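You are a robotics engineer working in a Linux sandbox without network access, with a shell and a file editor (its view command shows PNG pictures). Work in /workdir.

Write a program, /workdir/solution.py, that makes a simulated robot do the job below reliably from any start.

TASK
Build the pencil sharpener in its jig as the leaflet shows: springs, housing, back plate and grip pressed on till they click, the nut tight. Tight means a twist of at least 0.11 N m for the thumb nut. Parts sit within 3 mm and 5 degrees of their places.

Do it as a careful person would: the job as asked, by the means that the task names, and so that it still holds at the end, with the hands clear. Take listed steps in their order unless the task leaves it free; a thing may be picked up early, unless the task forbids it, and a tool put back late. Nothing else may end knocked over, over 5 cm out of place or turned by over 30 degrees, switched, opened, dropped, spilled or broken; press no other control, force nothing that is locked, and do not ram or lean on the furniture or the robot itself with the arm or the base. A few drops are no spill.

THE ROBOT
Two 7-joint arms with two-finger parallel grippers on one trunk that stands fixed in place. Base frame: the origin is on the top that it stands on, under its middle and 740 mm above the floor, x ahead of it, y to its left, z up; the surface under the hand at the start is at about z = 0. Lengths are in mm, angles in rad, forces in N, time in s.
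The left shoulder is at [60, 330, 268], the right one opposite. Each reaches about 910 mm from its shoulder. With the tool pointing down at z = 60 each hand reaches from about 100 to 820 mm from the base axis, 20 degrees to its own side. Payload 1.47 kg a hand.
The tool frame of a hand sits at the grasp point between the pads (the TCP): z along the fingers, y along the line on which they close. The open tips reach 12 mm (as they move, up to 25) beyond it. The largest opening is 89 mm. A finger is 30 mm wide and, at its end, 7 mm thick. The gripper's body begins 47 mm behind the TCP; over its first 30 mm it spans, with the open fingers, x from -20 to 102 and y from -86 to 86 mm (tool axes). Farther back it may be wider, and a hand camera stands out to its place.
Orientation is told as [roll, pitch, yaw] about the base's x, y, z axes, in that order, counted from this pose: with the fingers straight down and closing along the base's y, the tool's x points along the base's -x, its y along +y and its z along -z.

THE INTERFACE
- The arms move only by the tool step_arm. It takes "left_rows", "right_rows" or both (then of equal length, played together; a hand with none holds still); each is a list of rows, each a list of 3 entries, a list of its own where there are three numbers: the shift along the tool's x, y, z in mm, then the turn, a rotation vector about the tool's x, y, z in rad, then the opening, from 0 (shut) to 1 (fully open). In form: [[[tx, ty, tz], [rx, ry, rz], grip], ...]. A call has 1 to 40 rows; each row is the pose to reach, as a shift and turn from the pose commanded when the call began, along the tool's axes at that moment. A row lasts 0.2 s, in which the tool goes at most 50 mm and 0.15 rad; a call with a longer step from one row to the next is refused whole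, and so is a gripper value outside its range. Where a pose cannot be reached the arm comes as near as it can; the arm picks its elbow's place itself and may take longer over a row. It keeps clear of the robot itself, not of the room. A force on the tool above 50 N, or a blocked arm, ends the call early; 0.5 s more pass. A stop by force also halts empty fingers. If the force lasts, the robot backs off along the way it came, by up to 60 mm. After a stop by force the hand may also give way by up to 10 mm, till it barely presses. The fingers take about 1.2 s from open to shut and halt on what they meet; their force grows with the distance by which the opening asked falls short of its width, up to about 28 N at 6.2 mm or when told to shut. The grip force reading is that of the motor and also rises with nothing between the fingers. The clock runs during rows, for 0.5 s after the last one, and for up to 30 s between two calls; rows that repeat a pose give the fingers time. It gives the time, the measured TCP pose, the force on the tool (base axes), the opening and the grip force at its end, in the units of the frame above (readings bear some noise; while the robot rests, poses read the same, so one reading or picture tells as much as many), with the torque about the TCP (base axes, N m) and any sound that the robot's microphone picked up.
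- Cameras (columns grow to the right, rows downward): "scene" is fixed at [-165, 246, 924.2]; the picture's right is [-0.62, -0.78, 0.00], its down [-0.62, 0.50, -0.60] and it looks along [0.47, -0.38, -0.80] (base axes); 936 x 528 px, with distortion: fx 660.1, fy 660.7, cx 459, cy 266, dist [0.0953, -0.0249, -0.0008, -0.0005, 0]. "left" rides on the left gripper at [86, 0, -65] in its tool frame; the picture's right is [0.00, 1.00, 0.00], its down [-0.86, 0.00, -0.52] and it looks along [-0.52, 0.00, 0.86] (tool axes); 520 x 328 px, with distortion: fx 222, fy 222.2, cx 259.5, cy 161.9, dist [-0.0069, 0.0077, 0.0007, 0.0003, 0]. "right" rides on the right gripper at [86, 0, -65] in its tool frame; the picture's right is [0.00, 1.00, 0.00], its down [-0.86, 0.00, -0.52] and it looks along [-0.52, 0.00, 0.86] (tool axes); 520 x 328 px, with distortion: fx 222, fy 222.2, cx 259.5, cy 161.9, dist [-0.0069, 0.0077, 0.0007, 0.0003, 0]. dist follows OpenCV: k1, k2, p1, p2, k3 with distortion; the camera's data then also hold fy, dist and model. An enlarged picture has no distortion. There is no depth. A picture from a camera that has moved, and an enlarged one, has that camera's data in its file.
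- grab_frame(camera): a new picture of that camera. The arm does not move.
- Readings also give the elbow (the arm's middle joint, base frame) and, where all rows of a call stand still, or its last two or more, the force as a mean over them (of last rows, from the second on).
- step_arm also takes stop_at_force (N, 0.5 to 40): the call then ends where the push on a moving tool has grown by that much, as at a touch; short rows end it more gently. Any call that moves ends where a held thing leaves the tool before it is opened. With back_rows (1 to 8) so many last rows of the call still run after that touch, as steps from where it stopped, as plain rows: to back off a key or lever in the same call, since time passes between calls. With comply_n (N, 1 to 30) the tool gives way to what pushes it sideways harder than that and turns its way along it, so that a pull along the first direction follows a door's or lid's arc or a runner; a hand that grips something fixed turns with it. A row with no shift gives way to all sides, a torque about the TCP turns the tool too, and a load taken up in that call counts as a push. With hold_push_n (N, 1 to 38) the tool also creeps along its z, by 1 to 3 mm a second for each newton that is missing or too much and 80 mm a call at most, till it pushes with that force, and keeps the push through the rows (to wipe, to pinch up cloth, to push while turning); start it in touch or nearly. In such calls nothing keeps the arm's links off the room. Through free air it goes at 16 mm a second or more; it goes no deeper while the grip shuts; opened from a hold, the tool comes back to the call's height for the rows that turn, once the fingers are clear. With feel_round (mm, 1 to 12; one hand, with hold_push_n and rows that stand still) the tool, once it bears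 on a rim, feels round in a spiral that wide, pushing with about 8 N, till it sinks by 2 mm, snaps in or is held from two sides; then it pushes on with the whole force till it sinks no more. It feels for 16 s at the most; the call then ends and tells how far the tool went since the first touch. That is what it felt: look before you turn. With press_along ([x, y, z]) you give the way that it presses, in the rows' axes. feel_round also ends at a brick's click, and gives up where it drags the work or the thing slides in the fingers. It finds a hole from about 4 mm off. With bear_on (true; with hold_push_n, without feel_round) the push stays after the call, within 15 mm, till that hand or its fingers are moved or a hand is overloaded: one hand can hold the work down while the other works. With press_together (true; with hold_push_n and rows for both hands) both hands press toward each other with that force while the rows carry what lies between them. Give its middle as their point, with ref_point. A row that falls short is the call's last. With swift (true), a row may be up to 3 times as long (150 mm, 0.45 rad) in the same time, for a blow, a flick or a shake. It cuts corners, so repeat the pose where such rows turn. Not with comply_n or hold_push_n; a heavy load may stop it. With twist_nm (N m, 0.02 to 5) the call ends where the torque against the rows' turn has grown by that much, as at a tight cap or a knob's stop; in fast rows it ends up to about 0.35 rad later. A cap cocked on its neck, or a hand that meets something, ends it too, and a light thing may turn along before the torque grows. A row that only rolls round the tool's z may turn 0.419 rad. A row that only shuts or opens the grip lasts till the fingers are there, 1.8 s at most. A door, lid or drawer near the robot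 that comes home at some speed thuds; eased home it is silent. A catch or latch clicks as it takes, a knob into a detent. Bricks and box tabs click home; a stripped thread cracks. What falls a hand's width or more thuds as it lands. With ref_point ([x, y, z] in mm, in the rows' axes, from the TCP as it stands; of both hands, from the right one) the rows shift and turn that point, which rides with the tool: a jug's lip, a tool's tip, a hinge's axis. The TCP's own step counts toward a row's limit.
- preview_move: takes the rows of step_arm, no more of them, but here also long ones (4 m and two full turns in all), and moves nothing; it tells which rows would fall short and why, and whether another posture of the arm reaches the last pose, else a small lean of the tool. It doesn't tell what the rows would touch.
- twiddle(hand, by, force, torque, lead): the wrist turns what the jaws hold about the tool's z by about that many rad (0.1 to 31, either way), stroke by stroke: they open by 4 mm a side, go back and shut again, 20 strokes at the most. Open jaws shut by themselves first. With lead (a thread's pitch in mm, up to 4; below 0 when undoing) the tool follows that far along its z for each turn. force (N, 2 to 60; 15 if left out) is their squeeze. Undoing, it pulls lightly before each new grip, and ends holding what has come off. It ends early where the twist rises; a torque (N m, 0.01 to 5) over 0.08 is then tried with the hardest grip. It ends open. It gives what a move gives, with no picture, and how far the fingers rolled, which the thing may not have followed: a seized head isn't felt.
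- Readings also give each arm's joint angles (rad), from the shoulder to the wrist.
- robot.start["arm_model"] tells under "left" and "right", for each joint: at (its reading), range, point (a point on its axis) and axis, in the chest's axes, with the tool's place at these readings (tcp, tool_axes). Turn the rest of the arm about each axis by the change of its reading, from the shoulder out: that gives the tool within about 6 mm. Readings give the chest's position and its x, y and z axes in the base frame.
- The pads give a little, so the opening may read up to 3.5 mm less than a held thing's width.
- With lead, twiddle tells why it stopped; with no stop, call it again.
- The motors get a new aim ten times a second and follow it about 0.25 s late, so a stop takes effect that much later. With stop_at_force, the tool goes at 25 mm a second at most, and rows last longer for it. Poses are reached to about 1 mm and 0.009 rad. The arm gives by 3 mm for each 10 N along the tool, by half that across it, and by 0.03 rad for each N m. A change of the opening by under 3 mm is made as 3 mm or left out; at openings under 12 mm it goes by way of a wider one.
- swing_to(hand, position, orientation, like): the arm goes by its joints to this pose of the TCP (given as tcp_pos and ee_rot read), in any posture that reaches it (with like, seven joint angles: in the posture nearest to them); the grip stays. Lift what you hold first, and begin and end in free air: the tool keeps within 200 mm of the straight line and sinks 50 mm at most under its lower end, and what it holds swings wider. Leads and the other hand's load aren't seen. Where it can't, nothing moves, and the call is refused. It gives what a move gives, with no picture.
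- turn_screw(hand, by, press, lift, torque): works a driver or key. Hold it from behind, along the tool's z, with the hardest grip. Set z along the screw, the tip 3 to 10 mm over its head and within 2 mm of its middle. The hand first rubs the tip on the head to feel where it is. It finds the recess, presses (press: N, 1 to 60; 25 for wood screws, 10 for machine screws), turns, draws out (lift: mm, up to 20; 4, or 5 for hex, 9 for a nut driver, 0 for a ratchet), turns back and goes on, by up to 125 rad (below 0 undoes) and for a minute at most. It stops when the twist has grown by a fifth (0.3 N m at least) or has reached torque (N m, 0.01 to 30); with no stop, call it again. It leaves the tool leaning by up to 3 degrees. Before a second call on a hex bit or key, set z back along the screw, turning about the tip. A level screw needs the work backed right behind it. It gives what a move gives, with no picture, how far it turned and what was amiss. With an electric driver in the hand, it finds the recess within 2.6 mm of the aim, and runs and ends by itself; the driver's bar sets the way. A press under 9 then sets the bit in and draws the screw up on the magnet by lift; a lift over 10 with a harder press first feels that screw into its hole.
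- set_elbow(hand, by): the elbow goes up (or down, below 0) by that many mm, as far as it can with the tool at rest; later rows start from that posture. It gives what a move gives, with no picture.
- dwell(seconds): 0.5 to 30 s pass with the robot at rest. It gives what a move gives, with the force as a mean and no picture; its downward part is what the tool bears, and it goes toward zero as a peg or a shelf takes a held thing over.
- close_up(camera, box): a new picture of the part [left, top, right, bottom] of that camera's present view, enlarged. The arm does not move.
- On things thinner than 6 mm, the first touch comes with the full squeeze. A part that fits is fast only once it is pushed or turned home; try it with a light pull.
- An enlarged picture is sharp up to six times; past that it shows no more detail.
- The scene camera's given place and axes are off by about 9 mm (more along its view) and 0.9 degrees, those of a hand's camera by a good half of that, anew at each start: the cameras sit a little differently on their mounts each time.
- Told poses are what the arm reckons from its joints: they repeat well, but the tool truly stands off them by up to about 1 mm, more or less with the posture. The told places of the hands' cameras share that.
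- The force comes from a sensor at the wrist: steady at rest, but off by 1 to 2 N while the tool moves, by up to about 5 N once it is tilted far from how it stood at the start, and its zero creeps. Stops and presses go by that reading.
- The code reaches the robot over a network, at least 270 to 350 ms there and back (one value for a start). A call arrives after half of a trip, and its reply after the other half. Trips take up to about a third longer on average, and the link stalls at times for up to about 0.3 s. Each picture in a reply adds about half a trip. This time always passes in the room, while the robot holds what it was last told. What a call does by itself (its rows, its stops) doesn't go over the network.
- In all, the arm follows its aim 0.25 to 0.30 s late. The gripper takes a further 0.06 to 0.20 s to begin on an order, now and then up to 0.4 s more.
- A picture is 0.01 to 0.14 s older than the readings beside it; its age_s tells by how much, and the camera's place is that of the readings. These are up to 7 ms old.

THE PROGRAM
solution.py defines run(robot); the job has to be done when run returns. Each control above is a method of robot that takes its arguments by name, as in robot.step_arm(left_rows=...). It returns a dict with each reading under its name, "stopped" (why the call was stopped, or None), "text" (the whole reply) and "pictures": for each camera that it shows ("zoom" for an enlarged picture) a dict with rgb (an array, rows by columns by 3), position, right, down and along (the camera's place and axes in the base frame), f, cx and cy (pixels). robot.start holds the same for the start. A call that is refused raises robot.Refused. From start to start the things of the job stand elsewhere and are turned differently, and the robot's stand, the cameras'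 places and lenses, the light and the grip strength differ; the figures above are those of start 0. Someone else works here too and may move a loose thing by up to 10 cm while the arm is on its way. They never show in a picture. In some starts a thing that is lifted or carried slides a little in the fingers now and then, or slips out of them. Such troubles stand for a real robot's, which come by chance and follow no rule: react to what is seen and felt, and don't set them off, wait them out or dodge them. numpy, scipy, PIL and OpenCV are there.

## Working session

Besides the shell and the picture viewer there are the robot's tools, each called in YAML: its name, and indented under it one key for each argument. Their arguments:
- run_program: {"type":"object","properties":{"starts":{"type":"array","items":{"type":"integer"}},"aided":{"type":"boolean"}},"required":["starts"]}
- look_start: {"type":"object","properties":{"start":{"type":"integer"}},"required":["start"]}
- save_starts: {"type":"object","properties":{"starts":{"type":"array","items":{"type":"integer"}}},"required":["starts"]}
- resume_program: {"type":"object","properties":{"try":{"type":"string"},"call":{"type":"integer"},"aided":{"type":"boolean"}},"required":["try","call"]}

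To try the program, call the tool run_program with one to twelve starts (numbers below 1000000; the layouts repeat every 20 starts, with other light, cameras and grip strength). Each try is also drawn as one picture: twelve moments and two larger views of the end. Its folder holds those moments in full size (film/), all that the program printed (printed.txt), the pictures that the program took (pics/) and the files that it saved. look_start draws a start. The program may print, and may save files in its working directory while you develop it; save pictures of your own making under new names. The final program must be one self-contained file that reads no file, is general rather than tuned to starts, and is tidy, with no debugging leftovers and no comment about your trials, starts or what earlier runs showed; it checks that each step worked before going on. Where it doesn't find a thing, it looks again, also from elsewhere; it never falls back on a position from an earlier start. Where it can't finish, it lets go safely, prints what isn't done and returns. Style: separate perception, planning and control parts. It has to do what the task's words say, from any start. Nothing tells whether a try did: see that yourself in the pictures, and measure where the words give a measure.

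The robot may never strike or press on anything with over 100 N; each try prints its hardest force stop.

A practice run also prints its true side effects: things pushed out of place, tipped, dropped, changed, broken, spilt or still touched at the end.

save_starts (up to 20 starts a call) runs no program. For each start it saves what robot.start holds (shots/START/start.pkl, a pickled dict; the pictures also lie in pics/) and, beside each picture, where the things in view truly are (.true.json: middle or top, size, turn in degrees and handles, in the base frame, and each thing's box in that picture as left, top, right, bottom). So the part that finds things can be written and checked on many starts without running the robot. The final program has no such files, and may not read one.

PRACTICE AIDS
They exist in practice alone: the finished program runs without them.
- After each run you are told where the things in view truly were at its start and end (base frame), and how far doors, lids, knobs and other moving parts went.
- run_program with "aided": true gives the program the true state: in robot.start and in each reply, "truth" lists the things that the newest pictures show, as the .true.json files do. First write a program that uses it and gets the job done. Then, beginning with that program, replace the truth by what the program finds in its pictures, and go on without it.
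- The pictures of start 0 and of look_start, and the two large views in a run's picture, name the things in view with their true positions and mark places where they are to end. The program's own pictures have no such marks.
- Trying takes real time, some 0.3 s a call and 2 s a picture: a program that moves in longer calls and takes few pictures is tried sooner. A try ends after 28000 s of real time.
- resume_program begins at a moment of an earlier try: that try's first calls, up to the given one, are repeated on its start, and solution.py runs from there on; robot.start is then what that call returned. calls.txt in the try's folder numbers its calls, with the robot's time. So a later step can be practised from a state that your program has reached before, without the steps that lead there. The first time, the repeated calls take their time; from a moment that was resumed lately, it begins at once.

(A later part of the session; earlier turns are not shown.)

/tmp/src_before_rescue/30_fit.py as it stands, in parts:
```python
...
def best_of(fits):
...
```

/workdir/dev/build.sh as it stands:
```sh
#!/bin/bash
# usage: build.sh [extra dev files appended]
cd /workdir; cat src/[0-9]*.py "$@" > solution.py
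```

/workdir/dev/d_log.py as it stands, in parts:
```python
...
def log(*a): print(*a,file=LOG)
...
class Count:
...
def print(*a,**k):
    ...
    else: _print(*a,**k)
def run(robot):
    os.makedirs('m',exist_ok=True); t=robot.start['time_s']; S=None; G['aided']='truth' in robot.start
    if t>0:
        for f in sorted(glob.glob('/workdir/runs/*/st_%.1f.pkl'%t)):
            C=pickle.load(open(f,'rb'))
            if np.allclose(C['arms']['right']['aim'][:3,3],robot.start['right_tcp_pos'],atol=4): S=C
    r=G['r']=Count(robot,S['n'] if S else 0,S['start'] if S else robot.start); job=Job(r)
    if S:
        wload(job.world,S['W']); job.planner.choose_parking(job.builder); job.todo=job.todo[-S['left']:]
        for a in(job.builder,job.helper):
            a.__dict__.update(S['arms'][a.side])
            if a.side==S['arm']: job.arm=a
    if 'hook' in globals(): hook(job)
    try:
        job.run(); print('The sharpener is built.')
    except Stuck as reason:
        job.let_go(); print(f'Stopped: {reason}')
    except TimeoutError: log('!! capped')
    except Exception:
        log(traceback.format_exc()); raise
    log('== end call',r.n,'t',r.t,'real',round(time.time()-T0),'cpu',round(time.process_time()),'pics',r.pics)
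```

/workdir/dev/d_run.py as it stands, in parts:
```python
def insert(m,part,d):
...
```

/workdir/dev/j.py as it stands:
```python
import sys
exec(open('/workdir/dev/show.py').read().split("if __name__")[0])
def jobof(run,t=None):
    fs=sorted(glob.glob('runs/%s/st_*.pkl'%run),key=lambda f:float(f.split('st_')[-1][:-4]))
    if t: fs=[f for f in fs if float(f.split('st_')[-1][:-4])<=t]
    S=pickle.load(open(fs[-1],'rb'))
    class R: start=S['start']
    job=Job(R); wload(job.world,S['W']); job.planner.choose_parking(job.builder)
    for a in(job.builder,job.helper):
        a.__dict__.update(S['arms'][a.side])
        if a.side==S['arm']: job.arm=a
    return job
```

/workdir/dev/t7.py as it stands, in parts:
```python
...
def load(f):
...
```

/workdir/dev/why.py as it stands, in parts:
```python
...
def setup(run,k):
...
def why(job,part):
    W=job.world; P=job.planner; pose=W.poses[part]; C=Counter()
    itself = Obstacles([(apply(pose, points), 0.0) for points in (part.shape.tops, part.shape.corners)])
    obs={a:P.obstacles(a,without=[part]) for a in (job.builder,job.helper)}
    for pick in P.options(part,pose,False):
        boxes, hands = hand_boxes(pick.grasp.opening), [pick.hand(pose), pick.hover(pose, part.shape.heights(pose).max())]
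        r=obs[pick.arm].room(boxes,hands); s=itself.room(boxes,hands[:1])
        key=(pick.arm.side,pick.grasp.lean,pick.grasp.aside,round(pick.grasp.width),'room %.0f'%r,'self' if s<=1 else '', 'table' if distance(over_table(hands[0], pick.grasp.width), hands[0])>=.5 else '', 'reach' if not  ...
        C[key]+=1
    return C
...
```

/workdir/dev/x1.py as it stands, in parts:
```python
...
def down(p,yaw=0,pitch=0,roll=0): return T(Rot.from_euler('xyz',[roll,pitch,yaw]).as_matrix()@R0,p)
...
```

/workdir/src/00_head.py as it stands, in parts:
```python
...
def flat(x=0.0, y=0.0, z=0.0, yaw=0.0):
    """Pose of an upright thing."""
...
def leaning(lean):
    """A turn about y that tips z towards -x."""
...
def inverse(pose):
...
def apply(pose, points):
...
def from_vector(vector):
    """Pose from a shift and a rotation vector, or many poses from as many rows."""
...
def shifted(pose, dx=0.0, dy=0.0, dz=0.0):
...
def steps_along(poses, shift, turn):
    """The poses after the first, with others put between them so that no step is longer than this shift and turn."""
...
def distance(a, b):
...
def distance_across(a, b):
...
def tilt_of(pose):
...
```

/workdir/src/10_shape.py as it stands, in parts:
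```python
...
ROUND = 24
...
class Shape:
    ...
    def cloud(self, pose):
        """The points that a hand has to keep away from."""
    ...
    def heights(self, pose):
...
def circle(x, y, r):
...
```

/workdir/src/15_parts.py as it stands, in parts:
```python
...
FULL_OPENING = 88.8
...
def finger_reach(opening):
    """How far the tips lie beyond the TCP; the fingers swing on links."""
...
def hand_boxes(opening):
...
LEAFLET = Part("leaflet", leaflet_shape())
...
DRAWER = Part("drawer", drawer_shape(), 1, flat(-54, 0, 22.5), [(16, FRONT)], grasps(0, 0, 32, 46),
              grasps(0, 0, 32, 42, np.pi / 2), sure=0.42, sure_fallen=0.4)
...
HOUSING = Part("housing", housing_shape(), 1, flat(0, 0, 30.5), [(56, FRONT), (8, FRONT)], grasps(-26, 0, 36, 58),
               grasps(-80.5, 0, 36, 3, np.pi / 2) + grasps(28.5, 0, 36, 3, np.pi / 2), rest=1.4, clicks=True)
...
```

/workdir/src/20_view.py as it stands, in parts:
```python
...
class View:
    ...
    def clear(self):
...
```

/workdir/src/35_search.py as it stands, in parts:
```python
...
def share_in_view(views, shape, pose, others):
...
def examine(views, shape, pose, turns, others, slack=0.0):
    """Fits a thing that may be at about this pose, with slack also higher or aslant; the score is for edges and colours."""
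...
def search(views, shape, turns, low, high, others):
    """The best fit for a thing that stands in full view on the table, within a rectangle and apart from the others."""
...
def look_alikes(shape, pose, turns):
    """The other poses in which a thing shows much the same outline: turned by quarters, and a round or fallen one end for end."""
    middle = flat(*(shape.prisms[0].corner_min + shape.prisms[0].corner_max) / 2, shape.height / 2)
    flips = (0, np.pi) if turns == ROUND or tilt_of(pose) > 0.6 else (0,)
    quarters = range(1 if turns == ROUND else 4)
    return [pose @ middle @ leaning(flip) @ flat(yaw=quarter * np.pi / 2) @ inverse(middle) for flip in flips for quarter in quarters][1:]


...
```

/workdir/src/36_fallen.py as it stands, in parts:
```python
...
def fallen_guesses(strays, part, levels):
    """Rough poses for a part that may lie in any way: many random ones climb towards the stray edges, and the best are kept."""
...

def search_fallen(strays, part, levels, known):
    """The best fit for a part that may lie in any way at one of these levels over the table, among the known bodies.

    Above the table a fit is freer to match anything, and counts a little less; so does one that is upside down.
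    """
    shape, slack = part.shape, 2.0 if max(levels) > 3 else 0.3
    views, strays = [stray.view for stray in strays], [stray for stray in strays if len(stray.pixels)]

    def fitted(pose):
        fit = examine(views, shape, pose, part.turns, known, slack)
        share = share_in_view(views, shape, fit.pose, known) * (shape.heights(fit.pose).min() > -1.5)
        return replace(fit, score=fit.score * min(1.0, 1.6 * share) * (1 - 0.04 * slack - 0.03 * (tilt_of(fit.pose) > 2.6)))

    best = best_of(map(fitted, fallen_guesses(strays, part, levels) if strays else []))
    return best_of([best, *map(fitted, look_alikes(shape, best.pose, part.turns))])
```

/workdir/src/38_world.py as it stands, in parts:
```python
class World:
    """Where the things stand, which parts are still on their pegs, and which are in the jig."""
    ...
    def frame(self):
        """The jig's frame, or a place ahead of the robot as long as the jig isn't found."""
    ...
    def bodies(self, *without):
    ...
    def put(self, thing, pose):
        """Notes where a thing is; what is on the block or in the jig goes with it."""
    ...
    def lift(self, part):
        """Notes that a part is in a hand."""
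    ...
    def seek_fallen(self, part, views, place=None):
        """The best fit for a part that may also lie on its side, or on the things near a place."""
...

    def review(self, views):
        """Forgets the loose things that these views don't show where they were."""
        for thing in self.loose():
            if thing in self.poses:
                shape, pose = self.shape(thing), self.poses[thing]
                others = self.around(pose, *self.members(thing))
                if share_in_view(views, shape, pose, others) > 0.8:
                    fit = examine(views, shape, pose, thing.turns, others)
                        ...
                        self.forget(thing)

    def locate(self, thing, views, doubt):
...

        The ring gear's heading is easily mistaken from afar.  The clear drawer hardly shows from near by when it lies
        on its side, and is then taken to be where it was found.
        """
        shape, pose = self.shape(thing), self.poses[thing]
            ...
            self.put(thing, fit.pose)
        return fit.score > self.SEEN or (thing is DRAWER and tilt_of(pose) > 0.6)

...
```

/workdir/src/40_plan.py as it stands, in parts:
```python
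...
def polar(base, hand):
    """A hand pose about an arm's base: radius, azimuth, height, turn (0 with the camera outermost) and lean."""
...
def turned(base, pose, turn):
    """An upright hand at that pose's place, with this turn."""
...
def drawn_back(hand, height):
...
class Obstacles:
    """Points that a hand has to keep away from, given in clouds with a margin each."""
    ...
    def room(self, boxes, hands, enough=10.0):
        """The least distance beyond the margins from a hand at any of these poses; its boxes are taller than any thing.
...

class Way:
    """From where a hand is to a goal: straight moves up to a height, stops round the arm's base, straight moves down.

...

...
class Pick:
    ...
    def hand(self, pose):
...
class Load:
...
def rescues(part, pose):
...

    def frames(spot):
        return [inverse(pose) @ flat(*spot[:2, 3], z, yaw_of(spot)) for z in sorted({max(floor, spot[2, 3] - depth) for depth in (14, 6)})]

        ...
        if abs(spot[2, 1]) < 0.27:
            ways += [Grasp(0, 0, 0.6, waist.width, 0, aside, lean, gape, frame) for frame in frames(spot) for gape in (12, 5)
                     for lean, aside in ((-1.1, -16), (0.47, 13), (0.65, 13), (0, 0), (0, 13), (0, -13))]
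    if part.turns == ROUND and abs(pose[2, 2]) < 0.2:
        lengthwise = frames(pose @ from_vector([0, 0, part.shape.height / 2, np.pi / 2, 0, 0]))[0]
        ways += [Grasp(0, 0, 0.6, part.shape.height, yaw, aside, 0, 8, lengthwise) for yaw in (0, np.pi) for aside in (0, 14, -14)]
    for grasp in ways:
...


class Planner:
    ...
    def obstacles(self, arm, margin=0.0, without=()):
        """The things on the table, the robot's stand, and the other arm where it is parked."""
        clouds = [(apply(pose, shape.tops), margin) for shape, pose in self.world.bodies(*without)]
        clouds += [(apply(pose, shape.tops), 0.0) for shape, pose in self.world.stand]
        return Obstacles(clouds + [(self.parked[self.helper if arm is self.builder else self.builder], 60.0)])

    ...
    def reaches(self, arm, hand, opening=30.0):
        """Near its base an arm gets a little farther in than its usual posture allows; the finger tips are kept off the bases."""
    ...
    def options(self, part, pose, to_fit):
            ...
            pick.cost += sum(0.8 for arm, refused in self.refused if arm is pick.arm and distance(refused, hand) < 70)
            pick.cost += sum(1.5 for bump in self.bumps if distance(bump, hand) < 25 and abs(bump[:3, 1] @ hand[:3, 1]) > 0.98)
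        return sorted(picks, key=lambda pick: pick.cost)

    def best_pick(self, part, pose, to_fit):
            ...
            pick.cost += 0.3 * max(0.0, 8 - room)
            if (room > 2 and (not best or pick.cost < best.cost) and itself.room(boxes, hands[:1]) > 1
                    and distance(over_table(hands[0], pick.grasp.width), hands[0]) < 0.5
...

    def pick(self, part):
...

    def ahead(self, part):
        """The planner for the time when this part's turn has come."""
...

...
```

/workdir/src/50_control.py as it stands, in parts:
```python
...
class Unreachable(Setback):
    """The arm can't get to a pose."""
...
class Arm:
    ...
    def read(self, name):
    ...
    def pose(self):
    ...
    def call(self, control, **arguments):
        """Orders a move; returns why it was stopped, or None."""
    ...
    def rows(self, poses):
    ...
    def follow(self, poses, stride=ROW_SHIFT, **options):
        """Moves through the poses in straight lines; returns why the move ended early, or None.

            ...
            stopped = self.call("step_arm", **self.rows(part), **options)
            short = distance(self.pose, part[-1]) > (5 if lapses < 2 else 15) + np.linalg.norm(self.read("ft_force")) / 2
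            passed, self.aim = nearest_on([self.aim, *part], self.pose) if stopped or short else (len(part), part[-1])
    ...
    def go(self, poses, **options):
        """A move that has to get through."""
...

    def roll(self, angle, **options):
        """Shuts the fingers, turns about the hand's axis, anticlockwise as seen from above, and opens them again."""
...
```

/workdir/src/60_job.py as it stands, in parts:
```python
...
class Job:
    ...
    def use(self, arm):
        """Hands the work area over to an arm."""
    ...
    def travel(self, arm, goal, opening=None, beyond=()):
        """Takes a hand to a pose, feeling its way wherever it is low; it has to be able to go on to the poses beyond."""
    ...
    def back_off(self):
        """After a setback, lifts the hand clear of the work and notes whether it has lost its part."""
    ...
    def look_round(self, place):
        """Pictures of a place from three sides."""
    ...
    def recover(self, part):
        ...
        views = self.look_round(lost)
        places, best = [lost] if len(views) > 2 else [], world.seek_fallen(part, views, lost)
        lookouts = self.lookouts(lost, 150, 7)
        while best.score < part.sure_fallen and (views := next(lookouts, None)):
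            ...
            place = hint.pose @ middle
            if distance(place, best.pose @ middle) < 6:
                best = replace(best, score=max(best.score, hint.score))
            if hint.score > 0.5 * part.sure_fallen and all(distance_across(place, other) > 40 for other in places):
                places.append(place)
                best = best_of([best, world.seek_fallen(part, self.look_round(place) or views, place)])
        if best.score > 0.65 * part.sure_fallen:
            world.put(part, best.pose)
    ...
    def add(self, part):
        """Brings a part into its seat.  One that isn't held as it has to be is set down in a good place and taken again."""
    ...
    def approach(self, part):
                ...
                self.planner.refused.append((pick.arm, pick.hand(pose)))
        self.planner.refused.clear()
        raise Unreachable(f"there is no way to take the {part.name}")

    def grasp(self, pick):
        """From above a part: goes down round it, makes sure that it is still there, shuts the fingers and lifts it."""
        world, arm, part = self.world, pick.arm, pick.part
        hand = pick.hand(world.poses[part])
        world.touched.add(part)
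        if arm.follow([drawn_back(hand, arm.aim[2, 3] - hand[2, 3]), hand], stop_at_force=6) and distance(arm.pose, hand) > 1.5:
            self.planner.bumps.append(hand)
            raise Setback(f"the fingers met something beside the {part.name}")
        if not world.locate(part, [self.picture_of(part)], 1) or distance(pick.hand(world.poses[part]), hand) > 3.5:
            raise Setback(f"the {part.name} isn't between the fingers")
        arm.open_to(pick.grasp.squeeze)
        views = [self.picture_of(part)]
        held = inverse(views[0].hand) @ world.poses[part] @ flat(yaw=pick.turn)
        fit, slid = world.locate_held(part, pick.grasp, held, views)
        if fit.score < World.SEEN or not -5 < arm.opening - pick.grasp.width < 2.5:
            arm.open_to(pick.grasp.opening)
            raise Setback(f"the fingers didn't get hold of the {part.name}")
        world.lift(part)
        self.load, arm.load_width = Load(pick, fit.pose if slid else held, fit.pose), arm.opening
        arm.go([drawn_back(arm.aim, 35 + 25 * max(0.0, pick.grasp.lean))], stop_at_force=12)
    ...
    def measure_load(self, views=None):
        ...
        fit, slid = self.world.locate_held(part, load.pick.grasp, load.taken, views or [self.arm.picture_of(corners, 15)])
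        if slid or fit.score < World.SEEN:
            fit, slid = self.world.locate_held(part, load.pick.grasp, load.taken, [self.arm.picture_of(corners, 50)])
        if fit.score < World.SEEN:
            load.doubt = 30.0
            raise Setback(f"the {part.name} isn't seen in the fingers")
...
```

```bash
cd /workdir; cat > /tmp/e.py <<'EOF'
import sys; sys.path.insert(0,'dev'); from rep import rep
rep('35_search.py','''    middle = flat(*(shape.prisms[0].corner_min + shape.prisms[0].corner_max) / 2, shape.height / 2)
    flips = (0, np.pi) if turns == ROUND or tilt_of(pose) > 0.6 else (0,)
    quarters = range(1 if turns == ROUND else 4)
    return [pose @ middle @ leaning(flip) @ flat(yaw=quarter * np.pi / 2) @ inverse(middle) for flip in flips for quarter in quarters][1:]
''','''    body = shape.prisms[0]
    middle, quarters = flat(*(body.corner_min + body.corner_max) / 2), range(1 if turns == ROUND else 4)
    ends = {shape.height} if turns == ROUND else {shape.height, body.low + body.high} if tilt_of(pose) > 0.6 else ()
    flips = [flat()] + [flat(z=end) @ leaning(np.pi) for end in ends]
    return [pose @ middle @ flip @ flat(yaw=quarter * np.pi / 2) @ inverse(middle) for flip in flips for quarter in quarters][1:]
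''')
rep('36_fallen.py','''def search_fallen(strays, part, levels, known):
    """The best fit for a part that may lie in any way at one of these levels over the table, among the known bodies.

    Above the table a fit is freer to match anything, and counts a little less; so does one that is upside down.
    """
    shape, slack = part.shape, 2.0 if max(levels) > 3 else 0.3
    views, strays = [stray.view for stray in strays], [stray for stray in strays if len(stray.pixels)]

    def fitted(pose):
        fit = examine(views, shape, pose, part.turns, known, slack)
        share = share_in_view(views, shape, fit.pose, known) * (shape.heights(fit.pose).min() > -1.5)
        return replace(fit, score=fit.score * min(1.0, 1.6 * share) * (1 - 0.04 * slack - 0.03 * (tilt_of(fit.pose) > 2.6)))

    best = best_of(map(fitted, fallen_guesses(strays, part, levels) if strays else []))
    return best_of([best, *map(fitted, look_alikes(shape, best.pose, part.turns))])
''','''def examine_fallen(views, part, known, slack, pose):
    """Fits a fallen part.  With more slack a fit is freer to match anything, and counts a little less; so does one upside down."""
    fit = examine(views, part.shape, pose, part.turns, known, slack)
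    share = share_in_view(views, part.shape, fit.pose, known) * (part.shape.heights(fit.pose).min() > -1.5)
    return replace(fit, score=fit.score * min(1.0, 1.6 * share) * (1 - 0.04 * slack - 0.03 * (tilt_of(fit.pose) > 2.6)))


def search_fallen(strays, part, levels, known):
    """The best fit for a part that may lie in any way at one of these levels over the table, among the known bodies."""
    fitted = partial(examine_fallen, [stray.view for stray in strays], part, known, 2.0 if max(levels) > 3 else 0.3)
    strays = [stray for stray in strays if len(stray.pixels)]
    best = best_of(map(fitted, fallen_guesses(strays, part, levels) if strays else []))
    return best_of([best, *map(fitted, look_alikes(part.shape, best.pose, part.turns))])
''')
rep('38_world.py','''    def review(self, views):''','''    def shows(self, thing, fit):
        """Whether a fit from near by is good enough to tell that a thing is there.  The clear drawer hardly shows when it lies."""
        return fit.score > (self.SEEN / 2.5 if thing is DRAWER and tilt_of(fit.pose) > 0.3 else self.SEEN)

    def review(self, views):''',
'''        The ring gear's heading is easily mistaken from afar.  The clear drawer hardly shows from near by when it lies
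        on its side, and is then taken to be where it was found.
''','''        The ring gear's heading is easily mistaken from afar.
''','''        return fit.score > self.SEEN or (thing is DRAWER and tilt_of(pose) > 0.6)''','''        return self.shows(thing, fit)''')
rep('60_job.py','''        places, best = [lost] if len(views) > 2 else [], world.seek_fallen(part, views, lost)
''','''        looks, best = [(lost, views)] if len(views) > 2 else [], world.seek_fallen(part, views, lost)
''','''            if distance(place, best.pose @ middle) < 6:
                best = replace(best, score=max(best.score, hint.score))
            if hint.score > 0.5 * part.sure_fallen and all(distance_across(place, other) > 40 for other in places):
                places.append(place)
                best = best_of([best, world.seek_fallen(part, self.look_round(place) or views, place)])
''','''            if hint.score < 0.5 * part.sure_fallen:
                continue
            close = next((close for other, close in looks if distance_across(place, other) < 40), None)
            if close is None:
                close = self.look_round(place) or views
                looks.append((place, close))
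                best = best_of([best, world.seek_fallen(part, close, place)])
            again = examine_fallen(close, part, world.bodies(LEAFLET), 0.3, hint.pose)
            if again.score > max(0.9 * best.score, 0.5 * part.sure_fallen):
                best = best_of([best, again, hint])
''',
'''        self.planner.refused.clear()
        raise Unreachable(f"there is no way to take the {part.name}")
''','''        self.planner.refused.clear()
        self.planner.bumps.clear()
        if part in world.touched and part not in world.pegged:
            self.drag(part)
        raise Unreachable(f"there is no way to take the {part.name} where it is")

    def drag(self, part):
        """Drags a part into the open under the shut finger tips."""
        world, arm = self.world, self.builder
        self.use(arm)
        for start, shift in islice(self.planner.drags(part), 12):
            with suppress(Unreachable):
                self.travel(arm, shifted(start, dz=30), 0, [start, shifted(start, *shift)])
                arm.follow([shifted(start, dz=5), shifted(start, dz=-6)], 3, stop_at_force=3)
                arm.rub(shifted(arm.aim, *shift), 5)
                world.put(part, shifted(world.poses[part], *shift))
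                return arm.go([shifted(arm.aim, dz=35)], stride=15)
''',
'''        world.touched.add(part)
        if arm.follow([drawn_back(hand, arm.aim[2, 3] - hand[2, 3]), hand], stop_at_force=6) and distance(arm.pose, hand) > 1.5:
            self.planner.bumps.append(hand)
''','''        world.touched.add(part)
        self.planner.bumps.append(hand)
        if arm.follow([drawn_back(hand, arm.aim[2, 3] - hand[2, 3]), hand], stop_at_force=6) and distance(arm.pose, hand) > 1.5:
''','''        if fit.score < World.SEEN or not -5 < arm.opening''','''        if not world.shows(part, fit) or not -5 < arm.opening''',
'''        world.lift(part)
''','''        self.planner.bumps.pop()
        world.lift(part)
''','''        if slid or fit.score < World.SEEN:''','''        if slid or not self.world.shows(part, fit):''',
'''        if fit.score < World.SEEN:
            load.doubt''','''        if not self.world.shows(part, fit):
            load.doubt''')
rep('50_control.py','''    def roll(self, angle, **options):''','''    def rub(self, goal, push):
        """Goes to the side while bearing down with a steady force."""
        self.call("step_arm", **self.rows(steps_along([self.aim, goal], 4, self.ROW_TURN)), hold_push_n=push)
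        self.aim = self.pose

    def roll(self, angle, **options):''',
'''(5 if lapses < 2 else 15) + np.linalg.norm(self.read("ft_force")) / 2''','''(5 if lapses < 2 else 15) + np.linalg.norm(self.read("ft_force"))''')
rep('40_plan.py','''        clouds = [(apply(pose, shape.tops), margin) for shape, pose in self.world.bodies(*without)]
        clouds += [(apply(pose, shape.tops), 0.0) for shape, pose in self.world.stand]
''','''        clouds = [(shape.cloud(pose), margin) for shape, pose in self.world.bodies(*without)]
        clouds += [(shape.cloud(pose), 0.0) for shape, pose in self.world.stand]
''',
'''            pick.cost += sum(1.5 for bump in self.bumps if distance(bump, hand) < 25 and abs(bump[:3, 1] @ hand[:3, 1]) > 0.98)
        return sorted(picks, key=lambda pick: pick.cost)
''','''            failures = sum(distance(bump, hand) < 25 and abs(bump[:3, 1] @ hand[:3, 1]) > 0.98 for bump in self.bumps)
            pick.cost += 1.5 * failures if failures < 3 else np.inf
        return sorted((pick for pick in picks if pick.cost < np.inf), key=lambda pick: pick.cost)
''',
'''        itself = Obstacles([(apply(pose, points), 0.0) for points in (part.shape.tops, part.shape.corners)])
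        best = None''','''        itself, best = np.r_[part.shape.cloud(pose), apply(pose, part.shape.corners)], None''',
'''and itself.room(boxes, hands[:1]) > 1''','''and gap_to(itself, boxes, hands[0]) > 1''',
'''class Way:''','''def gap_to(points, boxes, hand):
    """The least distance from a hand to points that it may reach under."""
    return Obstacles([(apply(inverse(hand), points), 0.0)]).room(boxes, [flat()])


class Way:''',
'''    def ahead(self, part):''','''    def drags(self, part):
        """Where the builder's shut finger tips can bear on a part, each with a shift that takes it away from other things."""
        arm, skin = self.builder, apply(self.world.poses[part], part.shape.skin)
        obstacles, boxes = self.obstacles(arm, without=[part]), hand_boxes(0)
        things = cKDTree(obstacles.points[obstacles.points[:, 2] < 130, :2])
        shifts = sorted(circle(0, 0, 60), key=lambda shift: -sum(things.query(skin[::9, :2] + share * shift)[0].clip(0, 70).mean()
                                                                 for share in (0.25, 0.5, 1)))
        spots = skin[skin[:, 2] >= [skin[near, 2].max() for near in cKDTree(skin[:, :2]).query_ball_point(skin[:, :2], 6)]]
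        spots = spots[np.argsort(-things.query(spots[:, :2])[0])][::1 + len(spots) // 12]
        for shift, spot, aside, turn in product(shifts[:8:2], spots, (0, 11, -11), np.arange(-2.5, 2.6, 0.5)):
            start = turned(arm.base, flat(*spot), turn) @ flat(aside, 0, finger_reach(0))
            path = [shifted(start, *share * shift) for share in (0, 0.3, 0.6, 1)]
            if (gap_to(skin, boxes, shifted(start, dz=2.5)) > 0 and obstacles.room(boxes, path) > 2
                    and self.reaches(arm, path[0], 0) and self.reaches(arm, path[-1], 0)):
                yield start, shift

    def ahead(self, part):''',
'''for z in sorted({max(floor, spot[2, 3] - depth) for depth in (14, 6)})]''','''for z in sorted({max(floor, spot[2, 3] - depth) for depth in depths})]''',
'''    def frames(spot):''','''    def frames(spot, *depths):''',
'''for frame in frames(spot) for gape in (12, 5)''','''for frame in frames(spot, 6, 14, 20) for gape in (12, 5)''',
'''    if part.turns == ROUND and abs(pose[2, 2]) < 0.2:
        lengthwise = frames(pose @ from_vector([0, 0, part.shape.height / 2, np.pi / 2, 0, 0]))[0]
''','''    if (part.turns == ROUND or part is HOUSING) and abs(pose[2, 2]) < 0.2:
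        middle = apply(pose, part.shape.middle)
        lengthwise, = frames(flat(*middle[:2], part.shape.heights(pose).max(), np.arctan2(-pose[0, 2], pose[1, 2])), 23)
''')
rep('dev/why.py','''itself = Obstacles([(apply(pose, points), 0.0) for points in (part.shape.tops, part.shape.corners)])''','''itself = np.r_[part.shape.cloud(pose), apply(pose, part.shape.corners)]''','itself.room(boxes,hands[:1])','gap_to(itself,boxes,hands[0])')
EOF
python /tmp/e.py; dev/build.sh; cat > /tmp/f.py <<'EOF'
exec(open('/workdir/dev/why.py').read().split("if __name__")[0])
import time
for run,k in(('054_start149',86),('054_start157',69),('054_start153',117),('054_start153',121),('054_start150',123),('054_start151',73),('054_start155',8),('054_start155',16)):
    job,M=setup(run,k); part=M['P']; t=time.time(); p=job.planner.pick(part)
    print(run,k,part.name,p and (p.arm.side,p.grasp.width,p.grasp.lean,p.grasp.aside,p.grasp.gape,round(p.cost,1),polar(p.arm.base,p.hand(M['pose']))),round(time.time()-t,1))
    t=time.time()
    for s,sh in islice(job.planner.drags(part),2): print('    drag',(inverse(M['pose'])@s@flat(z=-finger_reach(0)))[:3,3],polar(job.builder.base,s),sh@job.world.frame[:2,:2],round(time.time()-t,1))
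EOF
python /tmp/f.py 2>&1 | cut -c1-200 | tail -30
```

```text
054_start149 86 spindle None 0.1
    drag [  4.83 -10.07  18.67] [357.17   0.28  40.7   -2.48  -0.  ] [-55.38  23.09] 0.1
    drag [ 5.49 -8.84  1.61] [361.48   0.33  40.7    1.97  -0.  ] [-55.38  23.09] 0.1
054_start157 69 spindle None 0.3
    drag [14.8 -4.5 14.3] [273.33   0.55  47.78  -2.5   -0.  ] [-33.26 -49.94] 0.0
    drag [14.8 -4.5 14.3] [273.33   0.55  47.78  -2.    -0.  ] [-33.26 -49.94] 0.0
054_start153 117 housing ('right', 52.0, 0, -14, 8, np.float64(6.4), array([376.71,   1.07,  58.08,  -0.64,  -0.  ])) 0.3
    drag [-77.6  29.    0. ] [344.51   1.24  82.47  -2.5   -0.  ] [-23.13  55.36] 0.0
    drag [-77.6  29.    0. ] [344.51   1.24  82.47  -2.    -0.  ] [-23.13  55.36] 0.0
054_start153 121 housing ('right', 52.0, 0, -14, 8, np.float64(6.4), array([376.2 ,   1.07,  58.  ,  -0.64,  -0.  ])) 0.3
    drag [ 16.5 -29.   -0. ] [385.33   0.97  82.39  -2.5   -0.  ] [-23.13  55.36] 0.0
    drag [ 16.5 -29.   -0. ] [385.33   0.97  82.39  -2.    -0.  ] [-23.13  55.36] 0.0
054_start150 123 housing ('right', 52.0, 0, -14, 8, np.float64(6.4), array([672.78,   1.01,  58.09,  -1.01,  -0.  ])) 0.5
054_start151 73 drawer ('left', 42, -1.1, -16, 12, np.float64(4.6), array([228.82,  -1.62,  42.81,   0.98,  -1.1 ])) 0.2
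    drag [ 21. -23.   0.] [417.68   1.46  70.89  -2.5   -0.  ] [22.9  55.46] 0.0
    drag [ 21. -23.   0.] [417.68   1.46  70.89  -2.    -0.  ] [22.9  55.46] 0.0
054_start155 8 chuck ('right', 5, 0, -13, 12, np.float64(5.1), array([487.73,   1.12,  45.26,  -0.14,  -0.  ])) 0.1
    drag [16.5 19.  44. ] [488.7    1.12  66.94  -2.5   -0.  ] [-33.34 -49.89] 0.0
    drag [16.5 19.  44. ] [488.7    1.12  66.94  -2.    -0.  ] [-33.34 -49.89] 0.0
054_start155 16 chuck ('right', 5, -1.1, -16, 12, np.float64(0.8), array([488.44,   1.13,  26.66,   0.65,  -1.1 ])) 0.1
    drag [15.5 23.   0. ] [543.17   1.14  70.59  -2.5   -0.  ] [ 42.43 -42.43] 0.0
    drag [15.5 23.   0. ] [543.17   1.14  70.59  -2.    -0.  ] [ 42.43 -42.43] 0.0
```

```bash
cd /workdir; sed -i 's/product(shifts\[:8:2\], spots, (0, 11, -11), np.arange(-2.5, 2.6, 0.5))/product(shifts[:8:2], spots, (0, 11, -11), sorted(np.arange(-2.5, 2.6, 0.5), key=abs))/' src/40_plan.py; sed -n 404,407p runs/054_start149/calls.txt | cut -c1-150; cat > /tmp/e.py <<'EOF'
import sys; sys.path.insert(0,'dev'); from rep import rep
rep('dev/d_log.py','''    r=G['r']=Count(''','''    lost=None
    if t>0 and not S:
        for f in sorted(glob.glob('/workdir/runs/*/log.txt'))[::-1]:
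            d=os.path.dirname(f)
            if not os.path.exists(d+'/calls.txt'): continue
            calls=open(d+'/calls.txt').read()
            for name,n in re.findall(r"!! Setback in 'fit the (.*?)'.*call (\\d+)",open(f).read()):
                m=re.search(r'^ *%s\\b.*$'%n,calls,re.M)
                if not S and m and '%.1f'%t in m.group(0):
                    fs=[x for x in sorted(glob.glob(d+'/st_*.pkl'),key=lambda f:float(f.split('st_')[-1][:-4])) if float(x.split('st_')[-1][:-4])<t]
                    if fs: S=pickle.load(open(fs[-1],'rb')); S['n']=int(n); lost=BY[name]; log('resumed',d,n,name)
    r=G['r']=Count(''','''    if 'hook' in globals()''','''    if lost:
        for a in(job.builder,job.helper): a.reading=robot.start; a.aim=a.pose; a.grip=a.opening/FULL_OPENING
        job.world.lift(lost); job.world.touched.add(lost); job.world.last_seen[lost]=flat(*job.arm.pose[:3,3]); job.back_off()
        if globals().get('ONLY'): job.todo=job.todo[:1]
    if 'hook' in globals()''')
EOF
python /tmp/e.py; echo "ONLY=1; CAP=900" > dev/cfg2.py; dev/build.sh dev/d_log.py dev/cfg2.py; grep -n "dropped on\|slipped" runs/054_start1{49,57,53,50,51,55,54}/log.txt | cut -c1-140
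```

```text
404 645.6 s swing_to
405 648.1 s step_arm
406 649.2 s step_arm
407 650.6 s step_arm
runs/054_start149/log.txt:41:!! Setback in 'fit the chuck': the part slipped out of the fingers. call 136
runs/054_start149/log.txt:180:!! Setback in 'fit the spindle': dropped on purpose. call 406
runs/054_start157/log.txt:144:!! Setback in 'fit the spindle': dropped on purpose. call 256
runs/054_start153/log.txt:143:!! Setback in 'fit the spindle': dropped on purpose. call 262
runs/054_start153/log.txt:227:!! Setback in 'fit the housing': dropped on purpose. call 461
runs/054_start150/log.txt:237:!! Setback in 'fit the housing': the part slipped out of the fingers. call 460
runs/054_start150/log.txt:247:!! Setback in 'fit the housing': the part slipped out of the fingers. call 489
runs/054_start151/log.txt:168:!! Setback in 'fit the drawer': dropped on purpose. call 355
runs/054_start155/log.txt:35:!! Setback in 'fit the chuck': dropped on purpose. call 81
runs/054_start154/log.txt:41:!! Setback in 'fit the chuck': the part slipped out of the fingers. call 92
runs/054_start154/log.txt:105:!! Setback in 'fit the spring 2': dropped on purpose. call 218
runs/054_start154/log.txt:134:!! Setback in 'fit the bush': the part slipped out of the fingers. call 277
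```

resume_program:
  try: "054_start149"
  call: 406
  aided: true

```text
start 149: the program crashed; ended at 648 s after 0 calls; force stops 0; side effects: none; picture: runs/055_start149/film.png
truly, at the start (base frame, mm): chuck middle [125.0, -40.0, 23.0], turned -82.0 degrees; front plate middle [188.0, 111.0, 29.0], turned -98.0 degrees; bush middle [124.0, -271.0, 7.0], turned -87.0 degrees; spindle middle [308.0, -315.0, 44.0], turned -81.0 degrees; fluted roller middle [316.0, -365.0, 26.0], turned -81.0 degrees; ring gear middle [167.0, -411.0, 4.0], turned -40.0 degrees; clear drawer middle [177.0, 31.0, 27.0], turned -91.0 degrees; collar middle [193.0, -294.0, 4.0], turned -94.0 degrees; crank middle [211.0, -529.0, 12.0], turned -89.0 degrees; feed spring middle [323.0, -410.0, 27.0], turned -81.0 degrees; feed spring middle [329.0, -454.0, 27.0], turned -81.0 degrees; back plate middle [283.0, -21.0, 6.0], turned -21.0 degrees; thumb nut middle [337.0, -526.0, 7.0], turned -91.0 degrees; crank grip middle [153.0, -578.0, 13.0], turned -79.0 degrees; leaflet middle [516.0, -199.0, 133.0], turned -81.0 degrees; pegged block middle [318.0, -380.0, 12.0], turned -81.0 degrees
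truly, at the end (base frame, mm): chuck middle [255.0, -170.0, 33.0], turned -90.0 degrees; front plate middle [220.0, -169.0, 52.0], turned -90.0 degrees; bush middle [185.0, -99.0, 7.0], turned 101.0 degrees; spindle middle [415.0, -259.0, 5.0], turned -171.0 degrees; fluted roller middle [316.0, -366.0, 26.0], turned -81.0 degrees; ring gear middle [167.0, -411.0, 4.0], turned -40.0 degrees; clear drawer middle [192.0, -169.0, 50.0], turned -90.0 degrees; collar middle [193.0, -294.0, 4.0], turned -94.0 degrees; crank middle [211.0, -529.0, 12.0], turned -89.0 degrees; feed spring middle [263.0, -153.0, 46.0], turned -111.0 degrees; feed spring middle [230.0, -186.0, 46.0], turned -106.0 degrees; back plate middle [283.0, -21.0, 6.0], turned -21.0 degrees; thumb nut middle [337.0, -526.0, 7.0], turned -91.0 degrees; crank grip middle [153.0, -578.0, 13.0], turned -79.0 degrees; leaflet middle [516.0, -199.0, 133.0], turned -81.0 degrees; pegged block middle [318.0, -380.0, 12.0], turned -81.0 degrees
Traceback (most recent call last):
  File "solution.py", line 2839, in run
    r=G['r']=Count(robot,S['n'] if S else 0,S['start'] if S else robot.start); job=Job(r)
                                                                                   ~~~^^^
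  File "solution.py", line 2197, in __init__
    self.builder, self.helper = Arm(robot, "right"), Arm(robot, "left")
                                ~~~^^^^^^^^^^^^^^^^
  File "solution.py", line 2015, in __init__
    picture = robot.start["pictures"][side]
              ~~~~~~~~~~~~~~~~~~~~~~~^^^^^^
KeyError: 'right'
```

resume_program:
  try: "054_start153"
  call: 461
  aided: true

```text
start 153: the program ran to its end; ended at 1062 s after 103 calls; force stops 0; side effects: cs case is still touched; picture: runs/056_start153/film.png
truly, at the start (base frame, mm): chuck middle [140.0, -126.0, 23.0], turned -68.0 degrees; front plate middle [363.0, 146.0, 29.0], turned -90.0 degrees; bush middle [344.0, -243.0, 7.0], turned -99.0 degrees; spindle middle [336.0, -340.0, 44.0], turned -59.0 degrees; fluted roller middle [362.0, -385.0, 26.0], turned -59.0 degrees; ring gear middle [230.0, -420.0, 4.0], turned -30.0 degrees; clear drawer middle [238.0, -42.0, 27.0], turned -96.0 degrees; collar middle [201.0, -338.0, 4.0], turned -74.0 degrees; crank middle [121.0, -447.0, 12.0], turned -124.0 degrees; feed spring middle [385.0, -423.0, 27.0], turned -59.0 degrees; feed spring middle [408.0, -462.0, 27.0], turned -59.0 degrees; housing middle [280.0, 249.0, 26.0], turned -110.0 degrees; back plate middle [374.0, 14.0, 6.0], turned -23.0 degrees; thumb nut middle [143.0, -521.0, 7.0], turned -71.0 degrees; crank grip middle [357.0, -573.0, 13.0], turned -91.0 degrees; leaflet middle [580.0, -42.0, 133.0], turned -80.0 degrees
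truly, at the end (base frame, mm): chuck middle [304.0, -170.0, 33.0], turned -90.0 degrees; front plate middle [270.0, -170.0, 52.0], turned -90.0 degrees; bush middle [296.0, -170.0, 38.0], turned -105.0 degrees; spindle middle [293.0, -170.0, 77.0], turned 178.0 degrees; fluted roller middle [286.0, -169.0, 64.0], turned -54.0 degrees; ring gear middle [297.0, -170.0, 75.0], turned -45.0 degrees; clear drawer middle [242.0, -169.0, 50.0], turned -90.0 degrees; collar middle [201.0, -338.0, 4.0], turned -74.0 degrees; crank middle [121.0, -447.0, 12.0], turned -124.0 degrees; feed spring middle [312.0, -153.0, 46.0], turned -88.0 degrees; feed spring middle [279.0, -186.0, 46.0], turned -83.0 degrees; housing middle [212.0, 50.0, 90.0], turned 156.0 degrees; back plate middle [374.0, 14.0, 6.0], turned -23.0 degrees; thumb nut middle [143.0, -521.0, 7.0], turned -71.0 degrees; crank grip middle [357.0, -573.0, 13.0], turned -91.0 degrees; leaflet middle [580.0, -42.0, 133.0], turned -80.0 degrees
```

```bash
cd /workdir; for d in $(ls -d runs/05[56]*); do echo "### $d"; cut -c1-200 $d/log.txt | grep -v "^   seek [a-z]" | head -50; done
```

```text
### runs/055_start149
### runs/056_start153
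resumed /workdir/runs/054_start153 461 housing
== fit the housing call 462 t 841.0 real 645 cpu 1 pics 0
   seek_fallen 001 housing 0.78 at [242.32  28.09  28.89] tilt 1.57 views 6 truth[0.5 0.4 0.2] yaw -156.0 tilt 90
   approach right FETCH [376.45   1.07 105.21  -0.64  -0.  ] w52.0 aside-14 lean0 c6.3 t892.8
  002 locate housing 0.89 [0.1 0.1 0.2|-0.000 -0.002 -0.000] True truth[0.4 0.5 0.1] yaw -156.0 tilt 90
  003 locate housing 0.81 [0.3 0.3 -0.5|-0.000 -0.000 -0.000] True truth[ 0.3 -0.1 -0.3] yaw -156.0 tilt 90
  004 locate_held housing 0.75 (firm 0.75 loose 0.75) [-0.3 -0.2 -0.4|0.001 -0.001 -0.003]  truth[ 0.2 -1.  -0.2] yaw 114.0 tilt 90
  005 locate_held housing 0.80 (firm 0.80 loose 0.80) [-0.2 -0.3 -0.4|0.001 0.001 -0.004]  truth[ 0.  -0.6  0.4] yaw 99.0 tilt 90
   grasp w 51.7 now 51.7 F[-0.2  0.2 -0.9]
  006 locate_held housing 0.80 (firm 0.80 loose 0.82) [-0.3 -0.3 -0.4|0.001 -0.001 -0.004]  truth[-0.  -0.7  0.5] yaw 120.0 tilt 90
   # 496 step_arm touch  [206.3, 42.3, 58.5] t 919.0
   set_down [399.75   1.2   93.5    0.8   -0.  ]
   seek_fallen 007 housing 0.85 at [225.32  63.53  28.75] tilt 1.57 views 6 truth[-0.4 -0.1  0.4] yaw -66.0 tilt 90
   approach right FETCH [399.68   1.2  105.02   0.8    0.  ] w52.0 aside-14 lean0 c6.4 t960.5
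  008 locate housing 0.89 [0.2 -0.1 0.0|0.000 0.000 0.000] True truth[-0.2 -0.3  0.2] yaw -66.0 tilt 90
  009 locate housing 0.83 [0.1 -0.2 0.0|0.000 0.001 0.000] True truth[-0.1 -0.3  0. ] yaw -66.0 tilt 90
  010 locate_held housing 0.84 (firm 0.84 loose 0.84) [-0.6 -0.1 -0.2|0.002 -0.007 -0.004]  truth[-0.3  0.5 -0.1] yaw -125.0 tilt 90
  011 locate_held housing 0.84 (firm 0.84 loose 0.84) [-0.5 -0.1 -0.2|0.002 -0.006 -0.004]  truth[ 0.2  0.2 -0.3] yaw -58.0 tilt 90
   grasp w 51.7 now 51.7 F[ 0.   0.1 -1. ]
  012 locate_held housing 0.83 (firm 0.83 loose 0.83) [-0.5 -0.1 -0.2|0.002 -0.006 -0.003]  truth[ 0.2  0.2 -0.3] yaw -45.0 tilt 90
   # 532 step_arm touch  [216.8, 62.5, 58.5] t 983.8
   set_down [422.21   1.19  93.5    0.02  -0.  ]
   seek_fallen 013 housing 0.82 at [245.58  64.46  28.6 ] tilt 1.57 views 6 truth[-0.  -0.5  0.4] yaw -111.0 tilt 90
   # 549 swing_to REFUSED it found no way there; nothing moved
   approach right FETCH [394.76   1.19 104.85   0.02   0.  ] w52.0 aside14 lean0 c6.2 t1027.7
  014 locate housing 0.90 [-0.0 -0.1 -0.0|0.000 -0.001 0.000] True truth[-0.  -0.4  0.3] yaw -111.0 tilt 90
  015 locate housing 0.89 [-0.1 -0.1 0.1|0.000 0.000 0.000] True truth[ 0.1 -0.3  0.2] yaw -111.0 tilt 90
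  016 locate_held housing 0.87 (firm 0.87 loose 0.87) [-0.0 -0.2 -0.5|0.003 0.000 0.002]  truth[-0.3 -0.2 -0.1] yaw 159.0 tilt 90
  017 locate_held housing 0.87 (firm 0.87 loose 0.87) [-0.0 -0.2 -0.6|0.003 0.000 0.002]  truth[ 0.  -0.2 -0.6] yaw 158.0 tilt 90
   grasp w 51.7 now 51.7 F[ 0.2  0.1 -1.3]
  018 locate_held housing 0.87 (firm 0.87 loose 0.87) [-0.0 -0.1 -0.6|0.003 0.000 0.002]  truth[ 0.  -0.2 -0.6] yaw 151.0 tilt 90
!! capped
== end call 565 t 1062.0 real 900 cpu 71 pics 33
```

```bash
cd /workdir; cat > /tmp/e.py <<'EOF'
import sys; sys.path.insert(0,'dev'); from rep import rep
rep('dev/d_log.py',"""if not S and m and '%.1f'%t in m.group(0):""","""if not S and m and abs(float(m.group(0).split()[1])-t)<2.5 and (os.path.basename(d),int(n)) in RES:""")
EOF
python /tmp/e.py; echo "ONLY=1; CAP=900; RES=[('054_start149',406),('054_start153',461)]" > dev/cfg2.py; sed -i 's/^def run(robot):$/def run(robot):\n    global T0; T0=time.time()/' dev/d_log.py; dev/build.sh; python dev/why.py 056_start153 7 80 | cut -c1-150 | grep -v left
```

```text
Traceback (most recent call last):
  File "/workdir/dev/why.py", line 18, in <module>
    job,M=setup(sys.argv[1],int(sys.argv[2])); W=job.world; part=M['P']
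          ~~~~~^^^^^^^^^^^^^^^^^^^^^^^^^^^^^^
  File "/workdir/dev/why.py", line 6, in setup
    M=mload(run,k); job=jobof(run); wload(job.world,M['S']); job.world.put(M['P'],M['pose']); return job,M
                        ~~~~~^^^^^
  File "<string>", line 6, in jobof
IndexError: list index out of range
```

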